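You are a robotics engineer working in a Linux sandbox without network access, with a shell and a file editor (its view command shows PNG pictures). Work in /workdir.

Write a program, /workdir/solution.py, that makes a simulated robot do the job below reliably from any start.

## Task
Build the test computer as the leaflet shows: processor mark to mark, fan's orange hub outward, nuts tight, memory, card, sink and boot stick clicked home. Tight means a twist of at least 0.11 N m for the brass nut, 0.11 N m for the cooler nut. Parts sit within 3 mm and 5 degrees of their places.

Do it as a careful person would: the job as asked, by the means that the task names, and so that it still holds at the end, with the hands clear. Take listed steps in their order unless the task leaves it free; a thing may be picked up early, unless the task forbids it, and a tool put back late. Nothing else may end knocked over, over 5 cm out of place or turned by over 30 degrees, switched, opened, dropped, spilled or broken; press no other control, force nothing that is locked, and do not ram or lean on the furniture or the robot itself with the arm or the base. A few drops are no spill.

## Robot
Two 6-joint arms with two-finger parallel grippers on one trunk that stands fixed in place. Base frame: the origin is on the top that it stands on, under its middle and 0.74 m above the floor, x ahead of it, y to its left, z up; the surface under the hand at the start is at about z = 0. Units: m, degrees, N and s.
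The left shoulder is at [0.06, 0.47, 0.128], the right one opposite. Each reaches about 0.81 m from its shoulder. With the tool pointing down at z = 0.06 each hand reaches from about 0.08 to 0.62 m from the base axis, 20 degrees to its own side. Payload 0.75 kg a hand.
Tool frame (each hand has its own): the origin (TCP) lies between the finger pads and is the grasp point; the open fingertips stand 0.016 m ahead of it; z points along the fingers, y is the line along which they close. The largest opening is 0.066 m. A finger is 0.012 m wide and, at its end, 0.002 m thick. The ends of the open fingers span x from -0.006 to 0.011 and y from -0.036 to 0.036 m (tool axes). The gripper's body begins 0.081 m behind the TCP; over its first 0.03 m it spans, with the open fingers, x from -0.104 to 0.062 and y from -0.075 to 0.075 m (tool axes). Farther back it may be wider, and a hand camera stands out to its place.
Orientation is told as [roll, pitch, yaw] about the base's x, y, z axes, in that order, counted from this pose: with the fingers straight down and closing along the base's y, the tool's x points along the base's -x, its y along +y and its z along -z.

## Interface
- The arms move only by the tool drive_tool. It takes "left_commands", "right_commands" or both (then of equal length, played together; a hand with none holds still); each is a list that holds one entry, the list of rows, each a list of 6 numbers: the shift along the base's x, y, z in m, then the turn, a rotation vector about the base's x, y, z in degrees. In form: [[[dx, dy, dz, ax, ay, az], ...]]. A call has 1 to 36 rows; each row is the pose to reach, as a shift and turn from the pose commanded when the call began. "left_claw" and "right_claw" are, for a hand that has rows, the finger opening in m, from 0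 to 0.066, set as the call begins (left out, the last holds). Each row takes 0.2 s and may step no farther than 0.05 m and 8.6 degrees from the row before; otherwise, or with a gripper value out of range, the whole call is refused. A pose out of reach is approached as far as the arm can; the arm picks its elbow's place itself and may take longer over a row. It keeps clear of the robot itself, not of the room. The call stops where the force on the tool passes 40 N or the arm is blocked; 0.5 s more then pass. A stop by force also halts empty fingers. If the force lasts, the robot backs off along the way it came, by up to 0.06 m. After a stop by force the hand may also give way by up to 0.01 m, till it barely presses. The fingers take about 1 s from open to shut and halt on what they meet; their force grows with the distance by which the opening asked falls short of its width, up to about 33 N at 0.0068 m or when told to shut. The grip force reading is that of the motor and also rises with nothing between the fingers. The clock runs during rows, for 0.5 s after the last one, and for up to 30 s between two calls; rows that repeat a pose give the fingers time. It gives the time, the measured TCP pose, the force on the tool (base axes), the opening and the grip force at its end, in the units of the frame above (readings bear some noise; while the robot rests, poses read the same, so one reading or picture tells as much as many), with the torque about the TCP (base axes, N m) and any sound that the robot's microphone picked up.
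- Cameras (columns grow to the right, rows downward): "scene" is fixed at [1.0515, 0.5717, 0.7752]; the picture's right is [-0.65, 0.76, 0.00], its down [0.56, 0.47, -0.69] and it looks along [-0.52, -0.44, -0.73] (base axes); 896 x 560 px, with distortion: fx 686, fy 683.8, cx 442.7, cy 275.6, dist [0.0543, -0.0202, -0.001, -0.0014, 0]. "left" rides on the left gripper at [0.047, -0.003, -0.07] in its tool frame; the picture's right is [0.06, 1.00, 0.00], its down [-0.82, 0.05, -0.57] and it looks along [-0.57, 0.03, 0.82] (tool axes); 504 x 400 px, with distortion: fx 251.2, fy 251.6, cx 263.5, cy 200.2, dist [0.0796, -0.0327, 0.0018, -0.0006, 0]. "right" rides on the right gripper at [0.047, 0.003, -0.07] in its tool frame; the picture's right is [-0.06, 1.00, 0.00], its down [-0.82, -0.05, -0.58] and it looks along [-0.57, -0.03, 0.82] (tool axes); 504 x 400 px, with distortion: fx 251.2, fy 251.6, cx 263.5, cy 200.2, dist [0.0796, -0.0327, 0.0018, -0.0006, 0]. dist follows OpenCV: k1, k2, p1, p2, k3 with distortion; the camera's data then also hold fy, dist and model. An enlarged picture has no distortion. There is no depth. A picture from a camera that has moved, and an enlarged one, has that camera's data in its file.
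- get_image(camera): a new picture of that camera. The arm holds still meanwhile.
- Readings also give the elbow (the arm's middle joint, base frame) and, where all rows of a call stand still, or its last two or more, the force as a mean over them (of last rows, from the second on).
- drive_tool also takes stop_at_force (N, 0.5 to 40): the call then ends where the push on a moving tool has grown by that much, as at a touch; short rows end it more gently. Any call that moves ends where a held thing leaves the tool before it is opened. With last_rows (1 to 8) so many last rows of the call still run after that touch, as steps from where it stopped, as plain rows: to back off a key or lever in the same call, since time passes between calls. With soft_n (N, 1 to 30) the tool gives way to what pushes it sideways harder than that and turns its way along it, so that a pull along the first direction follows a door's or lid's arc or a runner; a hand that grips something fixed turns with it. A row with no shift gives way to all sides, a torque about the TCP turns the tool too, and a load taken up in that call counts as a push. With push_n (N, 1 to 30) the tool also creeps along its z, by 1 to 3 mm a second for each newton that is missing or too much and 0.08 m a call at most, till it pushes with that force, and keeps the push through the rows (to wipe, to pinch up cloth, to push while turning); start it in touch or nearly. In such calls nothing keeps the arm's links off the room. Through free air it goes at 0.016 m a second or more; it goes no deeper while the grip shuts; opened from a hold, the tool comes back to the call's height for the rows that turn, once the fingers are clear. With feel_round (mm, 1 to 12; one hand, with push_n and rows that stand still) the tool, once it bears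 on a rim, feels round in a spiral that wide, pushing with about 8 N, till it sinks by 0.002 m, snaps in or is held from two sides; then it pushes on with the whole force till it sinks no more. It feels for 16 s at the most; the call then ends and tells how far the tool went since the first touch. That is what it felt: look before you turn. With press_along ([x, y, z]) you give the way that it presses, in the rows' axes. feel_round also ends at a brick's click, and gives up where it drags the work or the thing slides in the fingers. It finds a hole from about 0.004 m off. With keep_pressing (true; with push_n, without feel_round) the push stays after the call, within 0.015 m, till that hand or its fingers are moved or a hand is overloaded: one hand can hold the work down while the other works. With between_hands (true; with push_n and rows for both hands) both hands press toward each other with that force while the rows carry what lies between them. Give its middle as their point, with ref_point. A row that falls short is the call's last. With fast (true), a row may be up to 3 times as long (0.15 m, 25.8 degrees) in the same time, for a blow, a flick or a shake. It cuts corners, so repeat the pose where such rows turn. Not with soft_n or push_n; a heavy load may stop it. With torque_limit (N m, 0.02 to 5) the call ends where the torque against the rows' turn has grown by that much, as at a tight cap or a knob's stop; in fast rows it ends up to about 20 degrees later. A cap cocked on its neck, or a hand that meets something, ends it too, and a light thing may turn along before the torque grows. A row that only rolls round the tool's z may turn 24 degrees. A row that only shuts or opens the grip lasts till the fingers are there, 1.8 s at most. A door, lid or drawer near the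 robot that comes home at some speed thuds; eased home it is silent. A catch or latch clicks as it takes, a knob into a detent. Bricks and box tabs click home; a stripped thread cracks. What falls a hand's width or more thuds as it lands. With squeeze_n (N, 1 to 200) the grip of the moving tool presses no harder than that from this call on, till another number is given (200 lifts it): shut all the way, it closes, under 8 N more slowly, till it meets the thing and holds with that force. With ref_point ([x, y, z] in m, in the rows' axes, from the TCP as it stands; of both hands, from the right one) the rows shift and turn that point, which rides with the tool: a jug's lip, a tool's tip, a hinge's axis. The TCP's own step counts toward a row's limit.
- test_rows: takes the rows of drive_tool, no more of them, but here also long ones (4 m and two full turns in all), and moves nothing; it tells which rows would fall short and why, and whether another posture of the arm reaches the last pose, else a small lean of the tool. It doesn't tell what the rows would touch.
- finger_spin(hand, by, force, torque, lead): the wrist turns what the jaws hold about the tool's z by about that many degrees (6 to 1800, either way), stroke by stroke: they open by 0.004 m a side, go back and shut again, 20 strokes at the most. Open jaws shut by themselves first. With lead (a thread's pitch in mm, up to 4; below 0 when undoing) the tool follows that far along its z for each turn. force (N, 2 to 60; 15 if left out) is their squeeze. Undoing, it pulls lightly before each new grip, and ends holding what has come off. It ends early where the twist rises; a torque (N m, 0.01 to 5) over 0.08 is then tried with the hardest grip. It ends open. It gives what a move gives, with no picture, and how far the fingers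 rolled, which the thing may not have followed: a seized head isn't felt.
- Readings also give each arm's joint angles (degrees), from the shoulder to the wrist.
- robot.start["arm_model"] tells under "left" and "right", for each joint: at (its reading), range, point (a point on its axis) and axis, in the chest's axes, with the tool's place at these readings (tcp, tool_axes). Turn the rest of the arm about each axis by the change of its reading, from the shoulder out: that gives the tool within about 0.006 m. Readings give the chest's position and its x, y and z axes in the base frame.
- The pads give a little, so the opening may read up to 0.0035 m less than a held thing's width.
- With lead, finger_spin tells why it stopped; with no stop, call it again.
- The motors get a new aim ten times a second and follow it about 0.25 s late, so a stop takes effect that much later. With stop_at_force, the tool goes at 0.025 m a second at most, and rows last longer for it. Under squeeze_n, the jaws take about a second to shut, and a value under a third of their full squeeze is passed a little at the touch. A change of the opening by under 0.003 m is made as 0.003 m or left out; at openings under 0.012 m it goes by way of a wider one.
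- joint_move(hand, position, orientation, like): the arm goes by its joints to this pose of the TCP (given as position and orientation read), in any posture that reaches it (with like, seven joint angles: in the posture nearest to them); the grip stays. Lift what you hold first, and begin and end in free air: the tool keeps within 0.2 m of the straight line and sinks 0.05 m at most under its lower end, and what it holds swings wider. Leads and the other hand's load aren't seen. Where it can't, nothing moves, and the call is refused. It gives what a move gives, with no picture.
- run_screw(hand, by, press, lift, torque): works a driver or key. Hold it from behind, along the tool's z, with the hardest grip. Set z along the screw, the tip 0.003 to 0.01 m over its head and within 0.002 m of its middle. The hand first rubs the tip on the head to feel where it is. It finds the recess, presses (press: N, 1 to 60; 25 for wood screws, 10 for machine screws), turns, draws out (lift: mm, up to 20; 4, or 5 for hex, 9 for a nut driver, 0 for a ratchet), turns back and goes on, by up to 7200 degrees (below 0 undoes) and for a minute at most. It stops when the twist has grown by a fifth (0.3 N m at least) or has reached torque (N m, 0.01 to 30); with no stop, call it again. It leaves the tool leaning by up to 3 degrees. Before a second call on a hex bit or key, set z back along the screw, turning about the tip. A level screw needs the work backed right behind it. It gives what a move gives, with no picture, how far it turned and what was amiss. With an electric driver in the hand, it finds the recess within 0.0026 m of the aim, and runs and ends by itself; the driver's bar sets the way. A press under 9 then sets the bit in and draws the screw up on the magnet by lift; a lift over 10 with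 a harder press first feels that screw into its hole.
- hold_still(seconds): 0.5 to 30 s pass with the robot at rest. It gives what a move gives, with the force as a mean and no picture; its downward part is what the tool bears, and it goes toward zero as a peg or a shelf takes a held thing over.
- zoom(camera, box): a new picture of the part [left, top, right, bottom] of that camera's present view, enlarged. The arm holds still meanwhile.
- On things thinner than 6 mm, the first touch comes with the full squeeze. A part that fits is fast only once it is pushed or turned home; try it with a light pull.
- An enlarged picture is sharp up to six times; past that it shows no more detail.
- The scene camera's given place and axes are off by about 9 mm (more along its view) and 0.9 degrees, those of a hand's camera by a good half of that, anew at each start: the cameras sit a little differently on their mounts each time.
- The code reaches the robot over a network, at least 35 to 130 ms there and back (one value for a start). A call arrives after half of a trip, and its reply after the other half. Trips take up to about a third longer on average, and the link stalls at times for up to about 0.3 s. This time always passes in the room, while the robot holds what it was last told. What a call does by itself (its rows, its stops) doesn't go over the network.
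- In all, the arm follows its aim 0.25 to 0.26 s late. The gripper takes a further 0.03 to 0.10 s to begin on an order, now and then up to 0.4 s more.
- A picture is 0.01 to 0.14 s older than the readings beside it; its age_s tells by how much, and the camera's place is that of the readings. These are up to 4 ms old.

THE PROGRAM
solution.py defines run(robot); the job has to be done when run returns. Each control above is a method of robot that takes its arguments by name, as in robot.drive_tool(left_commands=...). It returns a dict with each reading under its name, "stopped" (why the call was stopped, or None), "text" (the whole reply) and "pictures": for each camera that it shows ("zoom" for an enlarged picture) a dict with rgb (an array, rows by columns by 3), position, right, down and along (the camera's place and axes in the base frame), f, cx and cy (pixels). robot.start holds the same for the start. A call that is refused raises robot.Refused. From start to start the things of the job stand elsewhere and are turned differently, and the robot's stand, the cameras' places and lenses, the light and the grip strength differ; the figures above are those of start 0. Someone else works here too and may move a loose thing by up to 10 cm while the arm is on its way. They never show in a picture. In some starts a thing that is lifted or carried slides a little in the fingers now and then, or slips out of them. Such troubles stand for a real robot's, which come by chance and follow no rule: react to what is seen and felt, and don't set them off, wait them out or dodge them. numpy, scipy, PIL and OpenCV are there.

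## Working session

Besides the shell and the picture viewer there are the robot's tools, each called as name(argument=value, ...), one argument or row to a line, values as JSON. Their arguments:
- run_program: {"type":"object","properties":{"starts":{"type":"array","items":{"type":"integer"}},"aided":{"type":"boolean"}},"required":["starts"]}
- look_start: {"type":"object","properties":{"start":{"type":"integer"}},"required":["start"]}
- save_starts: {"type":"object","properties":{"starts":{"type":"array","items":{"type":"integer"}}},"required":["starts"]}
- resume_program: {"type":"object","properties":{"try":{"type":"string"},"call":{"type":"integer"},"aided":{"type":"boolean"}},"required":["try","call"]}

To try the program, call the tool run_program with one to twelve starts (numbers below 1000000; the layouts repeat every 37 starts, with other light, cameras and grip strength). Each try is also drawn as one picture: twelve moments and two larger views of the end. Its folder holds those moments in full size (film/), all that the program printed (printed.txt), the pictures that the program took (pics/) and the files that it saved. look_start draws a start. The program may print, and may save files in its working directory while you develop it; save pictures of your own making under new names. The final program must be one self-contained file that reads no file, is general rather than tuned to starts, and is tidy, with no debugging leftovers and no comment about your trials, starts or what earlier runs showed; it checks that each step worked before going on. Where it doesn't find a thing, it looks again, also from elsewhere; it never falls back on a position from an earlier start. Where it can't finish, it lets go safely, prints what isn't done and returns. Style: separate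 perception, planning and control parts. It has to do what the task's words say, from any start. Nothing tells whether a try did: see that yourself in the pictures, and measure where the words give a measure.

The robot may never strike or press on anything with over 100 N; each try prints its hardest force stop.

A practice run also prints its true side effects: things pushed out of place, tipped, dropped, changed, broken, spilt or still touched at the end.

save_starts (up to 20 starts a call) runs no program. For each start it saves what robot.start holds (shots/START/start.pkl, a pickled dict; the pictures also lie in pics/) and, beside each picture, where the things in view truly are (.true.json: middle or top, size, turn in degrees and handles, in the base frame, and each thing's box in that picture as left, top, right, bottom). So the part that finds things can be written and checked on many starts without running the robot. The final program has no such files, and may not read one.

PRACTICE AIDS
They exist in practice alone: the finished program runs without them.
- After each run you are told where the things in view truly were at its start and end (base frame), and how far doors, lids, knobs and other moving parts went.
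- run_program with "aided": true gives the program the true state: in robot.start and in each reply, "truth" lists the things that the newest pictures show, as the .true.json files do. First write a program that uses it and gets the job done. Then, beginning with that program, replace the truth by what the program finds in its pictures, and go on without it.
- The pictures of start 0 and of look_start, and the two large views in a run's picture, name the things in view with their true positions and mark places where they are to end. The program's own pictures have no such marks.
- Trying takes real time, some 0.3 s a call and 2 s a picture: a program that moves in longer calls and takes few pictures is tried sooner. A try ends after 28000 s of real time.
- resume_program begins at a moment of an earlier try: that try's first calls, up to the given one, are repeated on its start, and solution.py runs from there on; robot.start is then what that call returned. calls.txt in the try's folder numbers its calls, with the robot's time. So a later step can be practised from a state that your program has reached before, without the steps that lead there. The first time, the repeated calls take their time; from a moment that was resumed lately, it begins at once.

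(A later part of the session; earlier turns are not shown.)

```bash
cd /workdir; cat src/a_geometry.py src/b_models.py
```

```text
from copy import copy
from dataclasses import dataclass, field, replace
from functools import cache, cached_property
from itertools import product

import cv2
import numpy as np
from scipy.spatial import ConvexHull
from scipy.spatial.transform import Rotation

# ======================================================================================
# Geometry
# ======================================================================================

MM = 0.001
DEG = np.pi / 180
X, Y, Z = np.eye(3)
DOWN = np.diag([-1.0, 1.0, -1.0])


def rot(vector):
    return cv2.Rodrigues(np.asarray(vector, float))[0]


def rotvec(matrix):
    return Rotation.from_matrix(matrix[:3, :3]).as_rotvec()


def pose(rotation=None, position=(0, 0, 0)):
    result = np.eye(4)
    if rotation is not None:
        result[:3, :3] = rotation
    result[:3, 3] = position
    return result


def at(x=0.0, y=0.0, z=0.0, yaw=0.0):
    """A pose given in millimetres and degrees."""
    return pose(rot(Z * yaw * DEG), np.array([x, y, z]) * MM)


def shift(vector):
    return pose(None, vector)


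def turn_about(vector, centre):
    rotation = rot(vector)
    return pose(rotation, centre - rotation @ centre)


def inverse(matrix):
    return pose(matrix[:3, :3].T, -matrix[:3, :3].T @ matrix[:3, 3])


def carry(matrix, points):
    return np.asarray(points) @ matrix[:3, :3].T + matrix[:3, 3]


def unit(vectors):
    return vectors / (np.linalg.norm(vectors, axis=-1, keepdims=True) + 1e-12)


def yaw_of(matrix):
    return np.arctan2(matrix[1, 0], matrix[0, 0])


def wrap(angle):
    return (angle + np.pi) % (2 * np.pi) - np.pi


def difference(start, end):
    """Shift and rotation vector that lead from one pose to another."""
    return end[:3, 3] - start[:3, 3], rotvec(end[:3, :3] @ start[:3, :3].T)


def between(start, end, share):
    move, turn = difference(start, end)
    return pose(rot(turn * share) @ start[:3, :3], start[:3, 3] + move * share)


def upright(place, model):
    """A pose at the height and tilt of a model pose, with the position and heading of another."""
    move, turn = difference(model, place)
    return pose(rot(Z * turn[2]) @ model[:3, :3], model[:3, 3] + move * [1, 1, 0])


def ranges(counts):
    """For counts [2, 3]: the owners [0, 0, 1, 1, 1] and the ranks [0, 1, 0, 1, 2]."""
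    owner = np.repeat(np.arange(len(counts)), counts)
    return owner, np.arange(len(owner)) - (np.cumsum(counts) - counts)[owner]


@dataclass
class Solid:
    """A convex piece of a thing: its corners in millimetres and its colour."""
    corners: np.ndarray
    colour: tuple
    exact: bool = True


def box(xs, ys, zs, colour, exact=True):
    return Solid(np.array([[x, y, z] for x in xs for y in ys for z in zs], float), colour, exact)


def bevelled(xs, ys, zs, colour, bevel):
    corners = box(xs, ys, zs, colour).corners
    inward = -np.sign(corners - corners.mean(axis=0)) * bevel
    return Solid(np.concatenate([corners + inward * (1 - axis) for axis in (X, Y, Z)]), colour)


def rod(centre, radius, span, colour, axis=2, sides=20, exact=True):
    """A cylinder along one axis; centre holds the two other coordinates in cyclic order."""
    angles = (np.arange(sides) + 0.5) * 2 * np.pi / sides
    corners = np.array([[centre[0] + radius * np.cos(a), centre[1] + radius * np.sin(a), end]
                        for end in span for a in angles])
    return Solid(np.roll(corners, axis + 1, axis=1), colour, exact)


def walls(xs, ys, zs, thickness, colour):
    """Four walls inside the given outline."""
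    (x0, x1), (y0, y1), t = xs, ys, thickness
    return [box((x0, x0 + t), ys, zs, colour), box((x1 - t, x1), ys, zs, colour),
            box(xs, (y0, y0 + t), zs, colour), box(xs, (y1 - t, y1), zs, colour)]


def about(middle, half):
    return middle - half, middle + half


class Shape:
    """A rigid thing as a union of convex solids, with their planes and edges in metres."""

    def __init__(self, solids):
        planes, counts, ends, normals, owners, bounds = [], [], [], [], [], []
        for index, solid in enumerate(solids):
            corners = solid.corners * MM
            hull = ConvexHull(corners)
            alike = np.abs(hull.equations[:, None] - hull.equations[None]).max(axis=2) < 1e-6
            face = alike.argmax(axis=1)
            planes.append(hull.equations[np.unique(face)])
            counts.append(len(planes[-1]))
            bounds.append(box(*zip(corners.min(axis=0), corners.max(axis=0)), None).corners)
            if not solid.exact:
                continue
            facet, corner = np.nonzero(face[:, None] < face[hull.neighbors])
            pairs = hull.simplices[facet[:, None], (corner[:, None] + [1, 2]) % 3]
            ends.append(corners[pairs])
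            normals.append(hull.equations[np.c_[facet, hull.neighbors[facet, corner]], :3])
            owners.append(np.full(len(pairs), index))
        self.solids = solids
        self.planes = np.concatenate(planes)
        self.plane_count = np.array(counts)
        self.first_plane = np.cumsum(counts) - self.plane_count
        self.bounds = np.array(bounds)
        self.colours = np.array([solid.colour for solid in solids], float)
        self.edge_ends = np.concatenate(ends) if ends else np.zeros((0, 2, 3))
        self.edge_normals = np.concatenate(normals) if ends else np.zeros((0, 2, 3))
        self.edge_owner = np.concatenate(owners) if ends else np.zeros(0, int)
        self.low = self.bounds.min(axis=(0, 1))
        self.high = self.bounds.max(axis=(0, 1))
        self.corners = box(*zip(self.low, self.high), None).corners
        self.box = np.c_[self.corners, np.ones(8)].T
        self.middles, self.halves = self.bounds.mean(axis=1), np.ptp(self.bounds, axis=1) / 2

    def top_near(self, point):
        """The height of the highest solid within a fingertip of a point of the ground plan."""
        near = (np.abs(self.middles[:, :2] - point) < self.halves[:, :2] + 2 * MM).all(axis=1)
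        return (self.middles + self.halves)[near, 2].max()

    @cached_property
    def skin(self):
        """Points all over the surface, closer together on small solids."""
        points = []
        for solid in self.solids:
            spacing = np.clip(np.ptp(solid.corners, axis=0).max() / 14, 3, 12)
            found = []
            for triangle in solid.corners[ConvexHull(solid.corners).simplices]:
                count = int(np.ptp(triangle, axis=0).max() / spacing * 1.5) + 1
                shares = np.array([(a, b, count - a - b) for a in range(count + 1) for b in range(count + 1 - a)])
                found.append(shares / count @ triangle)
            found = np.concatenate(found)
            points += [solid.corners, found[np.unique(np.round(found / spacing), axis=0, return_index=True)[1]]]
        return np.concatenate(points) * MM


def gap(points, bodies, reach):
    """About the least distance from points to bodies, a list of (shape, pose): at most reach, negative inside."""
    if not bodies:
        return reach
    points = np.ascontiguousarray(points.T)
    corners = np.array([place[:3] for _, place in bodies]) @ np.array([shape.box for shape, _ in bodies])
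    apart = np.maximum(corners.min(axis=2) - points.max(axis=1), points.min(axis=1) - corners.max(axis=2)).max(axis=1)
    for index in np.argsort(apart):
        margin = max(reach, 0)
        if apart[index] > margin:
            break
        shape, place = bodies[index]
        local = place[:3, :3].T @ (points - place[:3, 3:])
        local = local[:, ((local > shape.low[:, None] - margin) & (local < shape.high[:, None] + margin)).all(axis=0)]
        if not local.size:
            continue
        near = True
        for axis, coordinates in enumerate(local):
            near = near & (np.abs(coordinates - shape.middles[:, axis, None]) < shape.halves[:, axis, None] + margin)
        solid, point = np.nonzero(near)
        if len(solid):
            counts = shape.plane_count[solid]
            pair, rank = ranges(counts)
            planes = shape.planes[shape.first_plane[solid][pair] + rank]
            outside = np.einsum("ij,ji->i", planes[:, :3], local[:, point[pair]]) + planes[:, 3]
            reach = min(reach, np.maximum.reduceat(outside, np.cumsum(counts) - counts).min())
    return reach


def skin(bodies, step=1):
    return np.concatenate([carry(place, shape.skin[::step]) for shape, place in bodies])
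# ======================================================================================
# Models of the kit and of the hand (millimetres; x ahead, y left, z up as they stand in the trays)
# ======================================================================================

BLUE, DARK_BLUE, TEAL, GREEN = (50, 125, 190), (65, 100, 160), (40, 150, 150), (60, 125, 85)
WHITE, PALE, STEEL, ALLOY = (225, 225, 225), (205, 205, 203), (185, 185, 185), (170, 172, 177)
GREY, SLATE, BLACK, HOLE = (150, 150, 152), (105, 105, 108), (50, 50, 52), (14, 14, 14)
RED, YELLOW, BRASS, COPPER = (190, 45, 55), (220, 200, 75), (190, 155, 65), (180, 110, 55)
CREAM, BROWN, ORANGE, MAT = (210, 203, 182), (80, 50, 42), (200, 108, 55), (145, 178, 158)


def patch(points, z, colour, exact=True):
    """A flat mark on a level surface."""
    return Solid(np.array([[x, y, level] for x, y in points for level in (z - 0.05, z + 0.03)], float), colour, exact)


def spot(x, y, radius, z, colour, stretch=1.0):
    angles = np.arange(16) * np.pi / 8
    return patch(np.c_[x + stretch * radius * np.cos(angles), y + radius * np.sin(angles)], z, colour)


def stud(x, y, foot, top):
    rings = [rod((x, y), radius, span, STEEL, sides=12).corners
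             for radius, span in ((1.9, (foot, top - 1.7)), (1.0, (top - 1, top - 0.3)))]
    return Solid(np.concatenate(rings), STEEL)


def pocket(centre, half, span, wall, chamfer, colour, floor=HOLE):
    """An open box whose mouth is chamfered."""
    (x, y), (half_x, half_y), (foot, top) = centre, half, span
    profile = [(0, foot), (0, top), (wall - chamfer, top), (wall, top - 1.3 * chamfer), (wall, foot)]
    solids = [box(about(x, half_x - wall / 2), about(y, half_y - wall / 2), (foot, foot + 0.3), floor, False)]
    for side in (1, -1):
        for corners in ([[x + side * (half_x - d), y + end * half_y, z] for d, z in profile for end in (1, -1)],
                        [[x + end * half_x, y + side * (half_y - d), z] for d, z in profile for end in (1, -1)]):
            solids.append(Solid(np.array(corners), colour))
    return solids


def brackets(centre, half, legs, wall, top, colour):
    """Four corner pieces round a rectangle."""
    (x, y), (half_x, half_y) = centre, half
    return [box((x + a * half_x, x + a * (half_x - along_x)), (y + b * half_y, y + b * (half_y - along_y)),
                (0, top), colour)
            for a in (1, -1) for b in (1, -1) for along_x, along_y in ((wall, legs[1]), (legs[0], wall))]


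TRAY_X, TRAY_Y, TRAY_FLOOR, TRAY_RIM = (-147.6, 175.3), (195.1, 445.1), 4.0, 11.0
BOARD_STUDS = ((-80, -142), (82, 58))
POST = (-66, 89)
STANDOFFS = ((-80, -22), (-80, 58), (20, -137), (20, -42), (82, -142))
BAYS = ((55, 115), (55, 145))
COOLER_STUDS = ((20, 52), (20, -52))
MEMORY_SLOTS = tuple((21, -104.2 + 9 * index) for index in range(4))


def trays():
    solids = [box((-420, 225), (-590, 590), (-20, 0), MAT, False)]
    for side in (1, -1):
        ys = sorted(side * np.array(TRAY_Y))
        solids += [box(TRAY_X, ys, (0, TRAY_FLOOR), GREY)] + walls(TRAY_X, ys, (TRAY_FLOOR, TRAY_RIM), 2.8, GREY)
    holders = [((-90, 235), (44, 16), 14, 3), ((-90, 375), (20.8, 20.8), 9.5, 2.5), ((90, 348), (4.6, 8.5), 14, 2),
               ((10, 300), (38.5, 8.3), 25, 2.8), ((10, 340), (38.5, 8.3), 25, 2.8), ((147, 412), (3.6, 12.1), 11.3, 1.8),
               ((45, 380), (70, 6.7), 18, 2.8), ((45, 418), (70, 6.7), 18, 2.8)]
    for centre, half, top, wall in holders:
        solids += pocket(centre, half, (TRAY_FLOOR, top), wall, 0.9, SLATE, SLATE)
    solids += [box(about(7 + x, 2.2), about(240, 28.2), (TRAY_FLOOR, 12), SLATE) for x in (-11.3, 11.3)]
    solids += [box(about(83, 11), about(235, 11), (TRAY_FLOOR, 12), SLATE, False),
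               box((-117, -109), about(-340, 48), (TRAY_FLOOR, 11), SLATE, False),
               box((-93, -85), about(-337, 70), (TRAY_FLOOR, 16), SLATE, False)]
    return Shape(solids)


def leaflet():
    face = [[x + back, y, z] for x, z in ((-150, 0), (-270, 285)) for y in (-213, 213) for back in (0, -3)]
    return Shape([Solid(np.array(face, float), WHITE, False)])


def frame():
    solids = [bevelled((-105, 105), (-165, 165), (4, 12), ALLOY, 1.5),
              box(about(POST[0], 5.8), about(POST[1], 5.8), (12, 138), ALLOY), stud(*POST, 138, 147)]
    solids += [rod(centre, 4.5, (12, 24), BRASS, sides=6) for centre in BOARD_STUDS + STANDOFFS]
    solids += [stud(*centre, 24, 33) for centre in BOARD_STUDS]
    for centre in BAYS:
        solids += pocket(centre, (39, 8.9), (12, 47), 3.5, 1.7, (68, 66, 65), (68, 66, 65))
    return Shape(solids)


def board():
    solids = [box((-95.4, 95.8), (-114.8, 114.8), (-1.6, 0), DARK_BLUE), box((-92, 94), (-90, 90), (-0.1, 0.01), BLUE),
              spot(-80, -100, 2.4, 0, HOLE), spot(82, 100, 2.4, 0, HOLE),
              patch([(43.8, -40.2), (60.2, -40.2), (60.2, -23.9)], 0, YELLOW),
              box((-58, -48), (-64.2, -30.2), (0, 8.3), WHITE), box((-34.5, 45), (90, 113.6), (0, 31), (160, 160, 160)),
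              box(about(20, 19), about(0, 19), (0, 2.7), (80, 80, 82)), box(about(20, 16), about(0, 16), (0, 2.75), BRASS),
              box(about(79, 10), about(45, 15), (0, 1.15), (90, 90, 92))]
    solids += [spot(x, y, 2.85, 0.02, BLACK, 1.4) for x, y in ((-81.3, -82.9), (-81.3, 82.9), (84.2, 82.9))]
    solids += [box(about(-28, 4), about(11 * index, 4), (0, 4.4), (70, 70, 72)) for index in range(-3, 4)]
    solids += [rod((12 + 11 * index, 82), 3.2, (0, 7.8), STEEL, sides=12) for index in range(-3, 4)]
    solids += brackets((20, 0), (22.25, 22.25), (11.3, 11.3), 3, 4.7, BLACK)
    solids += brackets((79, 45), (14.4, 20.4), (6.5, 12.5), 2.2, 5, WHITE)
    solids += pocket((-80, 20), (3.85, 47.7), (0, 9.3), 2.9, 1.2, WHITE)
    solids += pocket((83, -45.5), (4.3, 8.3), (0, 11.3), 1.8, 0.9, (150, 155, 170), (30, 40, 120))
    solids += pocket((83, -5), (4.1, 12.5), (0, 10.1), 2.2, 0.9, BLACK)
    for centre in COOLER_STUDS:
        solids += [rod(centre, 4.45, (0, 15), BLACK), stud(*centre, 15, 25.3)]
    for index, centre in enumerate(MEMORY_SLOTS):
        solids += pocket(centre, (69.5, 3.6), (0, 7.2), 2.65, 1.1, BLACK if index % 2 else WHITE)
        solids += [box(about(centre[0] + end, 1.8), about(centre[1], 2.9), (0, 11), WHITE) for end in (-71.2, 71.2)]
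    return Shape(solids)


def nut(colour):
    return Shape([rod((0, 0), 7.87, (2.9, 12.9), colour, sides=24), rod((0, 0), 4.5, (0, 2.9), colour, exact=False),
                  spot(0, 0, 2.1, 12.9, tuple(0.35 * np.array(colour)))])


def coin():
    return Shape([rod((0, 10), 10, (-1.6, 1.6), STEEL, axis=0, sides=32)])


def sink():
    fins = [box((-12, 12), about(y, 0.68), (2, 17), BRASS) for y in np.linspace(-17.35, 17.35, 10)]
    return Shape(fins + [box((-12, 12), (-18, 18), (0, 2), BRASS)])


def processor():
    return Shape([box(about(0, 18.8), about(0, 18.8), (0, 1.25), GREEN),
                  box(about(0, 16.45), about(0, 16.45), (1.25, 3.5), GREEN),
                  box(about(0, 16.45), about(0, 16.45), (3.5, 4.65), PALE),
                  patch([(15.9, -15.9), (3, -15.9), (15.9, -3)], 4.65, YELLOW)])


def contact_frame():
    return Shape(walls(about(0, 28), about(0, 28), (0, 6.5), 5.45, RED))


def cooler():
    solids = [box((-40, 40), (-20, 20), (30, 105.5), (120, 120, 120)), box((-40, 40), (-20, 20), (105.5, 106.1), PALE),
              box(about(0, 17.8), about(0, 17.8), (0, 8), COPPER), box((-20, 20), (-14, 14), (8, 30), COPPER, False),
              box((-9.1, 9.1), (-61, 61), (8, 11), PALE)]
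    for side in (1, -1):
        solids += [rod((22.1 * side, y), 3, (106.1, 107.4), COPPER, sides=12) for y in (9, -9)]
        solids += [spot(0, 52 * side, 2.7, 11, BLACK),
                   box((41 * side, 43.5 * side), (-48.5, -20), (24, 72), BLACK),
                   box((33 * side, 43.5 * side), (-48.5, -46), (24, 72), BLACK),
                   box((32 * side, 43.5 * side), (-48.5, -20), (24, 27), BLACK)]
    return Shape(solids)


def fan():
    solids = [box((-40, 40), (8.4 * side, 12.5 * side), (0, 80), CREAM) for side in (1, -1)]
    return Shape(solids + [rod((40, 0), 40, (-8.4, 8.4), CREAM, 1, 24, False),
                           rod((40, 0), 37, (-12.53, 12.53), BROWN, 1, 32),
                           rod((40, 0), 10, (-12.56, 0), ORANGE, 1, 12, False),
                           rod((40, 0), 13, (0, 12.56), CREAM, 1, 12, False)])


def memory():
    return Shape([bevelled((-63.1, 63.1), (-3.3, 3.3), (9, 40), RED, 0.95), box((-66.5, 66.5), (-0.8, 0.8), (0, 31), BLACK),
                  box((44, 60.2), (-3.5, 3.5), (9, 40.2), WHITE)])


def card():
    solids = [box((0.9, 30), (-80, 90.2), (12.2, 105.1), WHITE), box((-0.8, 0.8), (-80.2, 91.5), (8, 105.3), BLACK),
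              box((-0.8, 0.8), (-44.5, 44.5), (0, 8), BRASS, False), box((-2, 29), (96.2, 97.2), (4.9, 112), GREY),
              box((3.1, 24.7), (97.2, 122), (110.4, 112), STEEL), spot(14, 111, 2.9, 112, SLATE)]
    for y in (-37.1, 46.9):
        solids += [rod((y, 58.9), 38.3, (29.9, 30.02), BLACK, 0, 32), rod((y, 58.9), 10, (29.9, 30.05), TEAL, 0, 12, False)]
    return Shape(solids)


def boot_stick():
    return Shape([bevelled((-4.55, 4.55), (-9, 9), (11.5, 45.4), YELLOW, 1.5),
                  box((-2.25, 2.25), (-6, 6), (0, 11.5), STEEL, False)])


def drive():
    labels = [box((-28, 28), about(4.85 * side, 0.03), (38.7, 89), PALE) for side in (1, -1)]
    return Shape([bevelled((-35.1, 35.1), (-4.85, 4.85), (0, 100), TEAL, 0.6)] + labels)


def blade(side):
    """The slim end of a finger in the tool's axes, with the hand shut."""
    corners = [[-1.3, 0, 15.3], [8.4, 0, 15.3], [-1.3, 1.9, 15.3], [8.4, 1.9, 15.3],
               [-14.3, 3.5, -20], [15.4, 3.5, -20], [-14.3, 17.4, -20], [15.4, 17.4, -20]]
    return Shape([Solid(np.array(corners) * [1, side, 1], BLACK, False)])


def knuckle(side):
    sections = ((-20, (-14.3, 16), (3.5, 17.4)), (-41, (-22, 24), (5.5, 27)), (-54, (-27, 27), (7, 28)),
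                (-81, (-22, 22), (7, 30)))
    solids = [box(xs, side * np.array(ys), (z,), None).corners for z, xs, ys in sections]
    return Shape([Solid(np.concatenate(part), BLACK, False) for part in (solids[:2], solids[1:])])


FINGER_EDGES = np.array([[[8.44, 1.83, 15.2], [18.35, 24.06, -35]], [[-27.06, 7.03, -55], [-1.32, -0.11, 15.2]],
                         [[-1.32, -0.11, 15.2], [8.44, -0.11, 15.2]]]) * MM
BLADES = {side: blade(side) for side in (1, -1)}
KNUCKLES = {side: knuckle(side) for side in (1, -1)}
PALM = Shape([box((-21, 21), (-75, 75), (-107, -81), BLACK, False), box((-30, 29), (-26, 26), (-205, -81), BLACK, False),
              box((-106, -58), (-22, 22), (-130, -88), BLACK, False), box((-60, -25), (-12, 12), (-135, -95), BLACK, False)])
LENS = Shape([box((37, 62), (-13, 13), (-92, -68), BLACK, False)])
LINKS = (Shape([box((-25, 25), (-45, 45), (-30, 310), BLACK, False), box((-25, 85), (-45, 45), (270, 325), BLACK, False)]),
         Shape([box((-22, 22), (-32, 32), (-25, 320), BLACK, False)]))
PAD = np.array([3.3, 0, 11.3]) * MM
TIP = np.array([[-1.3, 0, 15.3], [8.4, 0, 15.3]]) * MM
NARROWEST, WIDEST = 0.0122, 0.066


def opened(width, margin):
    return float(np.clip(width + 2 * margin, NARROWEST, WIDEST))


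def hand_bodies(tool, opening):
    """The two blades first, then the bulkier pieces of a hand."""
    fingers = [(shapes[side], tool @ shift(Y * side * opening / 2)) for shapes in (BLADES, KNUCKLES) for side in (1, -1)]
    return fingers + [(PALM, tool), (LENS, tool)]
```

```bash
cd /workdir; cat src/b_parts.py src/c_vision.py
```

```text
# ======================================================================================
# The kinds of part: how each may be gripped, how it may lie, and what it takes to seat it
# ======================================================================================


@dataclass
class Pinch:
    """Two opposite faces: their normal, distance, and the spots between them for the pads, best first (mm)."""
    axis: np.ndarray
    width: float
    spots: list
    sweep: float = 180


@dataclass
class Grasps:
    """Tool poses in a part's frame, with the width gripped and a cost for each."""
    tools: np.ndarray
    widths: np.ndarray
    costs: np.ndarray
    checked: dict = field(default_factory=dict)

    def free(self, index, shape):
        """Whether the open hand keeps clear of the part itself."""
        if index not in self.checked:
            hand = hand_bodies(self.tools[index], opened(self.widths[index], 2.5 * MM))
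            self.checked[index] = gap(skin(hand), [(shape, at())], MM) >= 0.15 * MM
        return self.checked[index]


@dataclass(eq=False)
class Kind:
    shape: Shape
    pinches: list
    depth: float = 0.0
    alike: list = field(default_factory=lambda: [at()])
    rests: list = field(default_factory=lambda: [at()])
    clicks: bool = False
    screws: bool = False
    crown: tuple = (0, 0)
    aside: tuple = (0, 0, 0)
    let_go: float = 0.0
    weight: float = 0.1
    stands: bool = False

    @cached_property
    def middle(self):
        return (self.shape.low + self.shape.high) / 2

    @cached_property
    def size(self):
        return np.linalg.norm(self.shape.high - self.shape.low) / 2

    @cached_property
    def grasps(self):
        found = {}
        for pinch in self.pinches:
            inward = -Z if abs(pinch.axis[2]) < 0.5 else X
            angles = [angle for angle in np.arange(-180, 180, 7.5) if abs(angle) <= pinch.sweep]
            for (*spot, cost), angle, side in product(pinch.spots, angles, (1, -1)):
                along, across = rot(pinch.axis * angle * DEG) @ inward, side * pinch.axis
                axes = np.c_[np.cross(across, along), across, along]
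                tool = pose(axes, np.array(spot) * MM - axes @ PAD)
                for turn in self.alike:
                    found.setdefault(fingerprint(turn @ tool), (turn @ tool, pinch.width * MM, cost))
        return Grasps(*map(np.array, zip(*found.values())))


def fingerprint(matrix):
    return np.round(matrix[:3] * [99.7, 99.7, 99.7, 1997]).astype(int).tobytes()


def turns(count, axis=Z, centre=(0, 0, 0)):
    return [turn_about(axis * 2 * np.pi * index / count, np.array(centre) * MM) for index in range(count)]


def grid(xs, ys, zs, middle=(0, 0), cost=0.0):
    """Spots for the pads: the worse the farther from the middle, and each level a little worse than the one before."""
    return [(x, y, z, cost + np.hypot(x - middle[0], y - middle[1]) / 15 + 0.4 * rank)
            for x, y, (rank, z) in product(xs, ys, enumerate(zs))]


def nut_kind(colour):
    return Kind(nut(colour), [Pinch(Y, 15.7, grid([0], [0], (8, 9.5)), 60)], depth=7.2, alike=turns(24), stands=True,
                screws=True)


BOARD = Kind(board(), [Pinch(Y, 44.5, grid([3.4], [0], (4.8, 5.6, 6.4), (3.4, 0)), 45),
                       Pinch(X, 44.5, grid([20], [16.6], (4.8, 5.6, 6.4), (20, 0)), 45)], depth=9, weight=3)
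BRASS_NUT, COOLER_NUT = nut_kind(BRASS), nut_kind(BLACK)
COIN = Kind(coin(), [Pinch(X, 3.2, grid([0], [0], (15, 17, 19)), 0), Pinch(Y, 20, grid([0], [0], (12.5, 13.5), cost=4), 30)],
            depth=8, alike=turns(24, X, (0, 0, 10)))
SINK = Kind(sink(), [Pinch(X, 24, grid([0], (0, -9, 9), (9, 12)), 60), Pinch(Y, 36, grid([0], [0], (9, 12)), 60)],
            depth=4, alike=turns(2), clicks=True, stands=True)
PROCESSOR = Kind(processor(), [Pinch(axis, 32.9, grid([0], [0], (5.6, 6.3, 7, 7.6)), 40) for axis in (X, Y)], depth=2,
                 stands=True)
CONTACT_FRAME = Kind(contact_frame(), [Pinch(Y, 56, grid((0, -18, 18), [0], (5, 5.8, 6.6)), 60),
                                       Pinch(Y, 5.45, grid([0], [25.3], (5, 5.8, 6.6)), 60)], depth=4.7,
                     alike=turns(4), stands=True)
COOLER = Kind(cooler(), [Pinch(Y, 40, grid((0, -22, 22), [0], (92, 99)), 100)], depth=10, weight=3, stands=True)
FAN = Kind(fan(), [Pinch(Y, 25, grid([0], [0], [77]) + grid((-30, 30), [0], [74]), 100)], depth=45, let_go=10, weight=1,
           aside=(0, -6, 0), stands=True)
MEMORY = Kind(memory(), [Pinch(Y, 6.6, grid((0, -15, 15, -30, 30, -50, 52), [0], (29, 34)), 100)], depth=6, clicks=True,
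              weight=0.3)
CARD = Kind(card(), [Pinch(X, 30.8, grid([14.6], (0, -20, 20, -45, 45), [92], (14.6, 0)), 100)], depth=8, clicks=True, crown=(4, 0),
            weight=3)
BOOT_STICK = Kind(boot_stick(), [Pinch(X, 9.1, grid([0], (0, -5, 5), (36, 41, 31, 26, 21)), 90),
                                 Pinch(Y, 18, grid([0], [0], (36, 41, 22)), 90)], depth=9, clicks=True)
DRIVE = Kind(drive(), [Pinch(Y, 9.7, grid((0, -20, 20), [0], [88]), 100)], depth=33, weight=0.6)
# ======================================================================================
# Perception: pictures, drawings of the models, and fitting one to the other
# ======================================================================================

NEAR = 0.012


class View:
    """A picture without distortion and the camera that took it."""

    def __init__(self, picture, camera=None):
        self.f, self.centre = picture["f"], np.array([picture["cx"], picture["cy"]], float)
        self.rgb = np.asarray(picture["rgb"])
        if "dist" in picture:
            lens = np.array([[self.f, 0, self.centre[0]], [0, picture["fy"], self.centre[1]], [0, 0, 1]])
            self.f *= 1.04
            plain = np.array([[self.f, 0, self.centre[0]], [0, self.f, self.centre[1]], [0, 0, 1]])
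            maps = cv2.initUndistortRectifyMap(lens, np.array(picture["dist"], float), None, plain,
                                               self.rgb.shape[1::-1], cv2.CV_32FC1)
            self.rgb = cv2.remap(self.rgb, *maps, cv2.INTER_CUBIC, borderMode=cv2.BORDER_REPLICATE)
        self.size = np.array(self.rgb.shape[1::-1])
        self.camera, self.pose = camera, camera_pose(picture) if camera is None else camera.pose
        self._tones, self._gradients = {}, {}

    def project(self, points):
        local = carry(inverse(self.pose), points)
        depth = local[..., 2]
        return local[..., :2] / np.maximum(depth, 1e-4)[..., None] * self.f + self.centre, depth

    def slopes(self, pixels):
        return (pixels - self.centre) / self.f

    def rays(self, pixels):
        slopes = self.slopes(np.asarray(pixels, float))
        return np.concatenate([slopes, np.ones_like(slopes[..., :1])], axis=-1) @ self.pose[:3, :3].T

    def on_level(self, pixels, height):
        rays = self.rays(pixels)
        return self.pose[:3, 3] + rays * (height - self.pose[2, 3]) / rays[..., 2:]

    def inside(self, pixels, margin=0):
        return ((pixels >= margin) & (pixels <= self.size - 1 - margin)).all(axis=-1)

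    def tones(self, blur):
        if blur not in self._tones:
            self._tones[blur] = cv2.GaussianBlur(tone(self.rgb), (0, 0), blur)
        return self._tones[blur]

    def gradients(self, blur):
        """The steps in tone across and down the picture, on the scale of the blur."""
        if blur not in self._gradients:
            self._gradients[blur] = [cv2.Sobel(self.tones(blur), cv2.CV_32F, *order, scale=2.5 * blur / 8)
                                     for order in ((1, 0), (0, 1))]
        return self._gradients[blur]


def camera_pose(picture):
    left, _, right = np.linalg.svd(np.array([picture["right"], picture["down"], picture["along"]], float).T)
    return pose(left @ right, picture["position"])


def tone(rgb):
    """Colours on a scale on which a change of light is nearly a constant offset."""
    return np.log(np.asarray(rgb, np.float32) + 25)


def sample(image, pixels):
    pixels = pixels.astype(np.float32)
    return cv2.remap(image, pixels[..., 0], pixels[..., 1], cv2.INTER_LINEAR, borderMode=cv2.BORDER_REPLICATE)


@dataclass
class Hits:
    depth: np.ndarray
    body: np.ndarray
    normal: np.ndarray
    colour: np.ndarray

    def shaded(self):
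        return self.colour * (0.72 + 0.28 * self.normal[:, 2:])


def cast(view, pixels, bodies):
    """What the rays through these pixels meet first among bodies, a list of (shape, pose)."""
    count = len(pixels)
    hits = Hits(np.full(count, np.inf), np.full(count, -1), np.zeros((count, 3)), np.zeros((count, 3)))
    rays = view.rays(pixels)
    for index, (shape, place) in enumerate(bodies):
        corners, depth = view.project(carry(place, shape.bounds))
        low, high = corners.min(axis=1), corners.max(axis=1)
        ahead = depth.max(axis=1) > NEAR
        cut = depth.min(axis=1) < 1e-3
        low[cut], high[cut] = -1e6, 1e6
        solids = np.flatnonzero(ahead & (high >= 0).all(axis=1) & (low <= view.size).all(axis=1))
        if not len(solids):
            continue
        low, high = low[solids], high[solids]
        near = np.flatnonzero(((pixels >= low.min(axis=0)) & (pixels <= high.max(axis=0))).all(axis=1))
        u, v = pixels[near, :1], pixels[near, 1:]
        ray, solid = np.nonzero((u >= low[:, 0]) & (u <= high[:, 0]) & (v >= low[:, 1]) & (v <= high[:, 1]))
        if not len(ray):
            continue
        ray, solid = near[ray], solids[solid]
        counts = shape.plane_count[solid]
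        pair, rank = ranges(counts)
        plane = shape.first_plane[solid][pair] + rank
        normals = shape.planes[:, :3] @ place[:3, :3].T
        outside = shape.planes[:, :3] @ carry(inverse(place), view.pose[:3, 3]) + shape.planes[:, 3]
        slope = np.einsum("ij,ij->i", normals[plane], rays[ray[pair]]) + 1e-12
        reach = -outside[plane] / slope
        starts = np.cumsum(counts) - counts
        entering = np.where(slope < 0, reach, -np.inf)
        enter = np.maximum.reduceat(entering, starts)
        leave = np.minimum.reduceat(np.where(slope < 0, np.inf, reach), starts)
        face = np.maximum.reduceat(np.where(entering == enter[pair], plane, 0), starts)
        met = np.flatnonzero((enter < leave) & (enter > NEAR) & (enter < hits.depth[ray]))
        met = met[np.argsort(-enter[met], kind="stable")]
        hits.depth[ray[met]] = enter[met]
        hits.body[ray[met]] = index
        hits.normal[ray[met]] = normals[face[met]]
        hits.colour[ray[met]] = shape.colours[solid[met]]
    return hits


@dataclass
class Outline:
    """Points on the visible edges of some bodies, and the step in colour expected across each."""
    points: np.ndarray
    tangents: np.ndarray
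    steps: np.ndarray


def image_normals(view, points, tangents):
    pixels, depth = view.project(points)
    along = unit(view.project(points + 1e-4 * tangents)[0] - pixels)
    return pixels, along[:, ::-1] * [1, -1], depth


def outline(view, bodies, others, spacing, gap=1.5, limit=900):
    """Edge points of bodies, about spacing pixels apart, that neither they nor others hide."""
    eye = view.pose[:3, 3]
    found = []
    for index, (shape, place) in enumerate(bodies):
        ends = carry(place, shape.edge_ends)
        normals = shape.edge_normals @ place[:3, :3].T
        facing = np.einsum("ijk,ik->ij", normals, eye - ends[:, 0]) > 0
        sharp = (normals[:, 0] * normals[:, 1]).sum(axis=1) < 0.85
        pixels, depth = view.project(ends)
        wanted = np.where(sharp, facing.any(axis=1), facing[:, 0] != facing[:, 1]) & (depth.max(axis=1) > NEAR)
        wanted &= (depth.min(axis=1) < NEAR) | ((pixels.max(axis=1) > 0) & (pixels.min(axis=1) < view.size)).all(axis=1)
        span = ends[:, 1] - ends[:, 0]
        sight = unit(ends.mean(axis=1) - eye)
        length = np.linalg.norm(np.cross(span, sight), axis=1) * view.f / np.maximum(depth.mean(axis=1), 0.06)
        scatter = (np.arange(len(length)) * 0.618) % 1
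        counts = np.where(wanted & (length > 0.5), np.floor(length / spacing + scatter), 0).astype(int)
        edge, rank = ranges(counts)
        points = ends[edge, 0] + span[edge] * ((rank + 0.5) / counts[edge])[:, None]
        found.append((points, unit(span[edge]), np.full(len(edge), index)))
    points, tangents, body = (np.concatenate(column) for column in zip(*found))
    pixels, normals, depth = image_normals(view, points, tangents)
    keep = np.flatnonzero(view.inside(pixels, 4) & (depth > NEAR))
    if len(keep) > 2 * limit:
        keep = keep[np.linspace(0, len(keep) - 1, 2 * limit).astype(int)]
    count = len(keep)
    sides = np.concatenate([pixels[keep] - gap * normals[keep], pixels[keep] + gap * normals[keep]])
    hits = cast(view, sides, bodies + others)
    met = np.isfinite(hits.depth)
    spots = eye + view.rays(sides) * np.where(met, hits.depth, 0)[:, None]
    own = np.tile(points[keep], (2, 1))
    on_face = met & (np.abs(((spots - own) * hits.normal).sum(axis=1)) < 0.15 * MM)
    on_face &= (np.linalg.norm(spots - own, axis=1) < 12 * gap * np.tile(depth[keep], 2) / view.f)
    on_face &= hits.body == np.tile(body[keep], 2)
    hidden = ~on_face & (hits.depth < np.tile(depth[keep], 2) - 0.5 * MM - 4 * gap * np.tile(depth[keep], 2) / view.f)
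    first, second = slice(0, count), slice(count, None)
    colours = tone(hits.shaded())
    steps = np.where((met[first] & met[second])[:, None], colours[second] - colours[first], 0)
    flat = ((hits.normal[first] * hits.normal[second]).sum(axis=1) > 0.9) & (np.abs(steps).max(axis=1) < 0.03)
    flat &= np.abs(((spots[first] - spots[second]) * hits.normal[first]).sum(axis=1)) < 2 * MM
    good = (on_face[first] | on_face[second]) & ~hidden[first] & ~hidden[second] & ~flat
    return Outline(points[keep[good]], tangents[keep[good]], steps[good])


def edge_strength(changes, steps):
    """How well changes of tone (..., points, offsets, 3) suit the steps that the model expects."""
    size = np.linalg.norm(changes, axis=-1)
    expected = np.linalg.norm(steps, axis=-1)[:, None]
    agreement = np.einsum("...ijk,ik->...ij", changes, unit(steps)) / (size + 1e-6)
    certainty = np.clip((expected - 0.35) / 0.7, 0, 1)
    return size * (1 - certainty + certainty * np.clip(0.4 + agreement, 0, 1))


def nearby_edges(view, pixels, normals, steps, reach, blur):
    """Edges along each normal within reach: their offsets and strengths (zero where there is none)."""
    offsets = np.arange(-reach - 2, reach + 3) * max(1.0, blur * 0.75)
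    line = pixels[:, None] + offsets[None, :, None] * normals[:, None]
    side = 1.5 * blur * normals[:, None, ::-1] * [1, -1]
    image = view.tones(blur)
    profile = sample(image, line) + sample(image, line + side) + sample(image, line - side)
    strength = edge_strength((profile[:, 2:] - profile[:, :-2]) / 3, steps)
    before, middle, after = strength[:, :-2], strength[:, 1:-1], strength[:, 2:]
    peak = (middle > before) & (middle >= after)
    fraction = np.where(peak, 0.5 * (before - after) / np.minimum(before - 2 * middle + after, -1e-9), 0)
    return offsets[2:-2] + fraction * (offsets[1] - offsets[0]), np.where(peak, middle, 0)


def motion_rows(view, points, normals, centre):
    """Pixels that each point moves along its normal for a shift and a turn about centre."""
    pixels, depth = view.project(points)
    pull = np.c_[normals, -(normals * view.slopes(pixels)).sum(axis=1)] * (view.f / depth)[:, None]
    pull = pull @ view.pose[:3, :3].T
    return np.c_[pull, np.cross(points - centre, pull)]


def spread(shifts, turns):
    """Covariance of a pose from standard deviations in millimetres and degrees."""
    return np.diag(np.r_[np.broadcast_to(shifts, 3) * MM, np.broadcast_to(turns, 3) * DEG] ** 2) + 1e-14 * np.eye(6)


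def motion(step, centre):
    return shift(step[:3]) @ turn_about(step[3:], centre)


def tracer(view, bodies, others):
    """A function that draws the outline of bodies after a change of their pose."""
    return lambda change, spacing, limit: outline(view, [(shape, change @ place) for shape, place in bodies],
                                                  others, spacing, limit=limit)


def finger_tracer(view, tool, opening):
    """The same for the edges along which the dark fingers stand out in their own camera's picture."""
    shares = np.linspace(0.04, 0.96, 24)[:, None, None]
    ends = np.concatenate([FINGER_EDGES * [1, side, 1] + Y * side * opening / 2 for side in (1, -1)])
    inner = np.repeat([[0.002, side * (opening / 2 + 0.005), -0.005] for side in (1, -1)], len(FINGER_EDGES), axis=0)

    def trace(change, spacing, limit):
        place = change @ tool
        points = carry(place, ends[:, 0] + shares * (ends[:, 1] - ends[:, 0])).reshape(-1, 3)
        tangents = np.tile(unit(ends[:, 1] - ends[:, 0]) @ place[:3, :3].T, (len(shares), 1))
        pixels, normals, depth = image_normals(view, points, tangents)
        inward = ((view.project(carry(place, np.tile(inner, (len(shares), 1))))[0] - pixels) * normals).sum(axis=1)
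        seen = view.inside(pixels, 6) & (depth > NEAR)
        return Outline(points[seen], tangents[seen], -np.sign(inward[seen, None]) * np.ones(3))
    return trace


@dataclass
class Fit:
    """A rigid correction about a centre, how sure it is, and how well the pictures bear it out."""
    step: np.ndarray
    centre: np.ndarray
    information: np.ndarray
    support: float
    count: int
    surprise: float

    @property
    def change(self):
        return motion(self.step, self.centre)


def edge_scores(view, edges, steps, centre, blur):
    """For each trial step: the summed strength of the picture's edges under the moved outline."""
    turns = Rotation.from_rotvec(steps[:, 3:]).as_matrix()
    to_camera = view.pose[:3, :3].T
    origin = (centre + steps[:, :3] - view.pose[:3, 3]) @ to_camera.T
    local = (to_camera @ turns).astype(np.float32) @ (edges.points - centre).T.astype(np.float32)
    local += origin[:, :, None]
    scale = view.f / np.maximum(local[:, 2], NEAR)
    u, v = local[:, 0] * scale + np.float32(view.centre[0]), local[:, 1] * scale + np.float32(view.centre[1])
    normals = image_normals(view, edges.points, edges.tangents)[1].astype(np.float32)
    across, down = (cv2.remap(image, u.astype(np.float32), v.astype(np.float32), cv2.INTER_LINEAR)
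                    for image in view.gradients(blur))
    changes = across * normals[:, :1] + down * normals[:, 1:]
    lengthwise = np.abs(across * normals[:, 1:] - down * normals[:, :1]).sum(axis=2).T
    strength = np.maximum(edge_strength(changes.transpose(1, 0, 2), edges.steps.astype(np.float32)) - 0.3 * lengthwise, 0)
    return (strength / (strength + 0.25)).sum(axis=0)


def search(view, edges, centre, prior, random, tries=1200, keep=30):
    """The likeliest steps within the prior, found by narrowing a cloud of trial steps on ever sharper pictures."""
    if len(edges.points) < 6:
        return np.zeros((1, 6))
    rows = motion_rows(view, edges.points, image_normals(view, edges.points, edges.tangents)[1], centre)
    root = np.linalg.cholesky(prior)
    sizes, axes = np.linalg.eigh((rows @ root).T @ (rows @ root) / len(rows))
    pixels, basis = np.sqrt(np.maximum(sizes, 1e-9)), root @ axes
    if pixels.max() < 1.0:
        return np.zeros((1, 6))
    blur = max(1.0, np.round(np.prod(np.sort(np.maximum(pixels, 1))[-3:]) ** (1 / 3) / 3))
    cloud = random.normal(size=(2 * tries, 6)) * np.where(pixels > blur / 2, 1.15, 0.3)
    cloud[0] = 0
    for _ in range(12):
        scores = edge_scores(view, edges, cloud @ basis.T, centre, blur) / len(rows)
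        best = cloud[np.argsort(-(scores - 0.002 * (cloud ** 2).sum(axis=1)))]
        best = distinct(best[:8 * keep], pixels, 0.8 * blur)[:keep]
        if blur <= 1 and len(cloud) < tries:
            break
        jitter = np.minimum(0.6 * blur / pixels, 0.5)
        blur = max(1.0, np.floor(blur / 1.4))
        parents = best[(random.random(tries // 2) ** 2 * len(best)).astype(int)]
        cloud = np.concatenate([best, parents + random.normal(size=parents.shape) * jitter])
    return distinct(best, pixels, 4)[:3] @ basis.T


def distinct(ranked, scales, distance):
    """The ranked points without those that lie close to a better one."""
    close = np.linalg.norm((ranked[:, None] - ranked[None]) * scales, axis=2) < distance
    kept = []
    for index in range(len(ranked)):
        if not close[index, kept].any():
            kept.append(index)
    return ranked[kept]


def polish(view, trace, centre, prior, step, reaches=(4, 3, 3, 2, 2)):
    """Least squares of the distances between the model's edges and the picture's, under the prior."""
    firmness = np.linalg.inv(prior)
    for stage, reach in enumerate(reaches):
        if stage in (0, 2):
            drawn = motion(step, centre)
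            edges = trace(drawn, 3, 450)
            if len(edges.points) < 6:
                return Fit(np.zeros(6), centre, np.zeros((6, 6)), 0.0, 0, 0.0)
        change = motion(step, centre) @ inverse(drawn)
        points = carry(change, edges.points)
        pixels, normals, _ = image_normals(view, points, edges.tangents @ change[:3, :3].T)
        offsets, strength = nearby_edges(view, pixels, normals, edges.steps, int(reach) + 1, 0.8)
        strength = strength / (strength + 0.12) * (strength > 0.025)
        pick = np.arange(len(points)), (strength * np.exp(-2 * (offsets / reach) ** 2)).argmax(axis=1)
        miss = offsets[pick]
        weight = strength[pick] / (1 + (miss / (0.25 * reach)) ** 2) ** 2 / (0.4 * reach) ** 2
        rows = motion_rows(view, points, normals, centre + step[:3])
        information = rows.T @ (rows * weight[:, None])
        step = step + np.linalg.solve(information + firmness, rows.T @ (weight * miss) - firmness @ step)
    support = (np.minimum(strength[pick] / 0.4, 1) * np.exp(-0.5 * (miss / 0.8) ** 2)).mean()
    return Fit(step, centre, information, support, len(points), np.sqrt(step @ firmness @ step))


def best_fit(fits):
    most = max(found.count for found in fits) + 1
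    return max(fits, key=lambda found: found.support * (found.count / most) ** 0.3 - 0.004 * found.surprise ** 2)


def fit(view, trace, centre, prior, effort=1):
    """The rigid correction that makes a traced outline agree best with the view; more effort for wide priors."""
    random = np.random.default_rng(0)
    edges = trace(at(), 5, 260)
    steps = [step for _ in range(effort) for step in search(view, edges, centre, prior, random)]
    best = best_fit([polish(view, trace, centre, prior, step) for step in steps])
    if effort > 1:
        steps = search(view, trace(best.change, 5, 260), centre + best.step[:3], prior / 9, random)
        best = best_fit([best] + [polish(view, trace, centre, prior, best.step + step) for step in steps])
    return best
```

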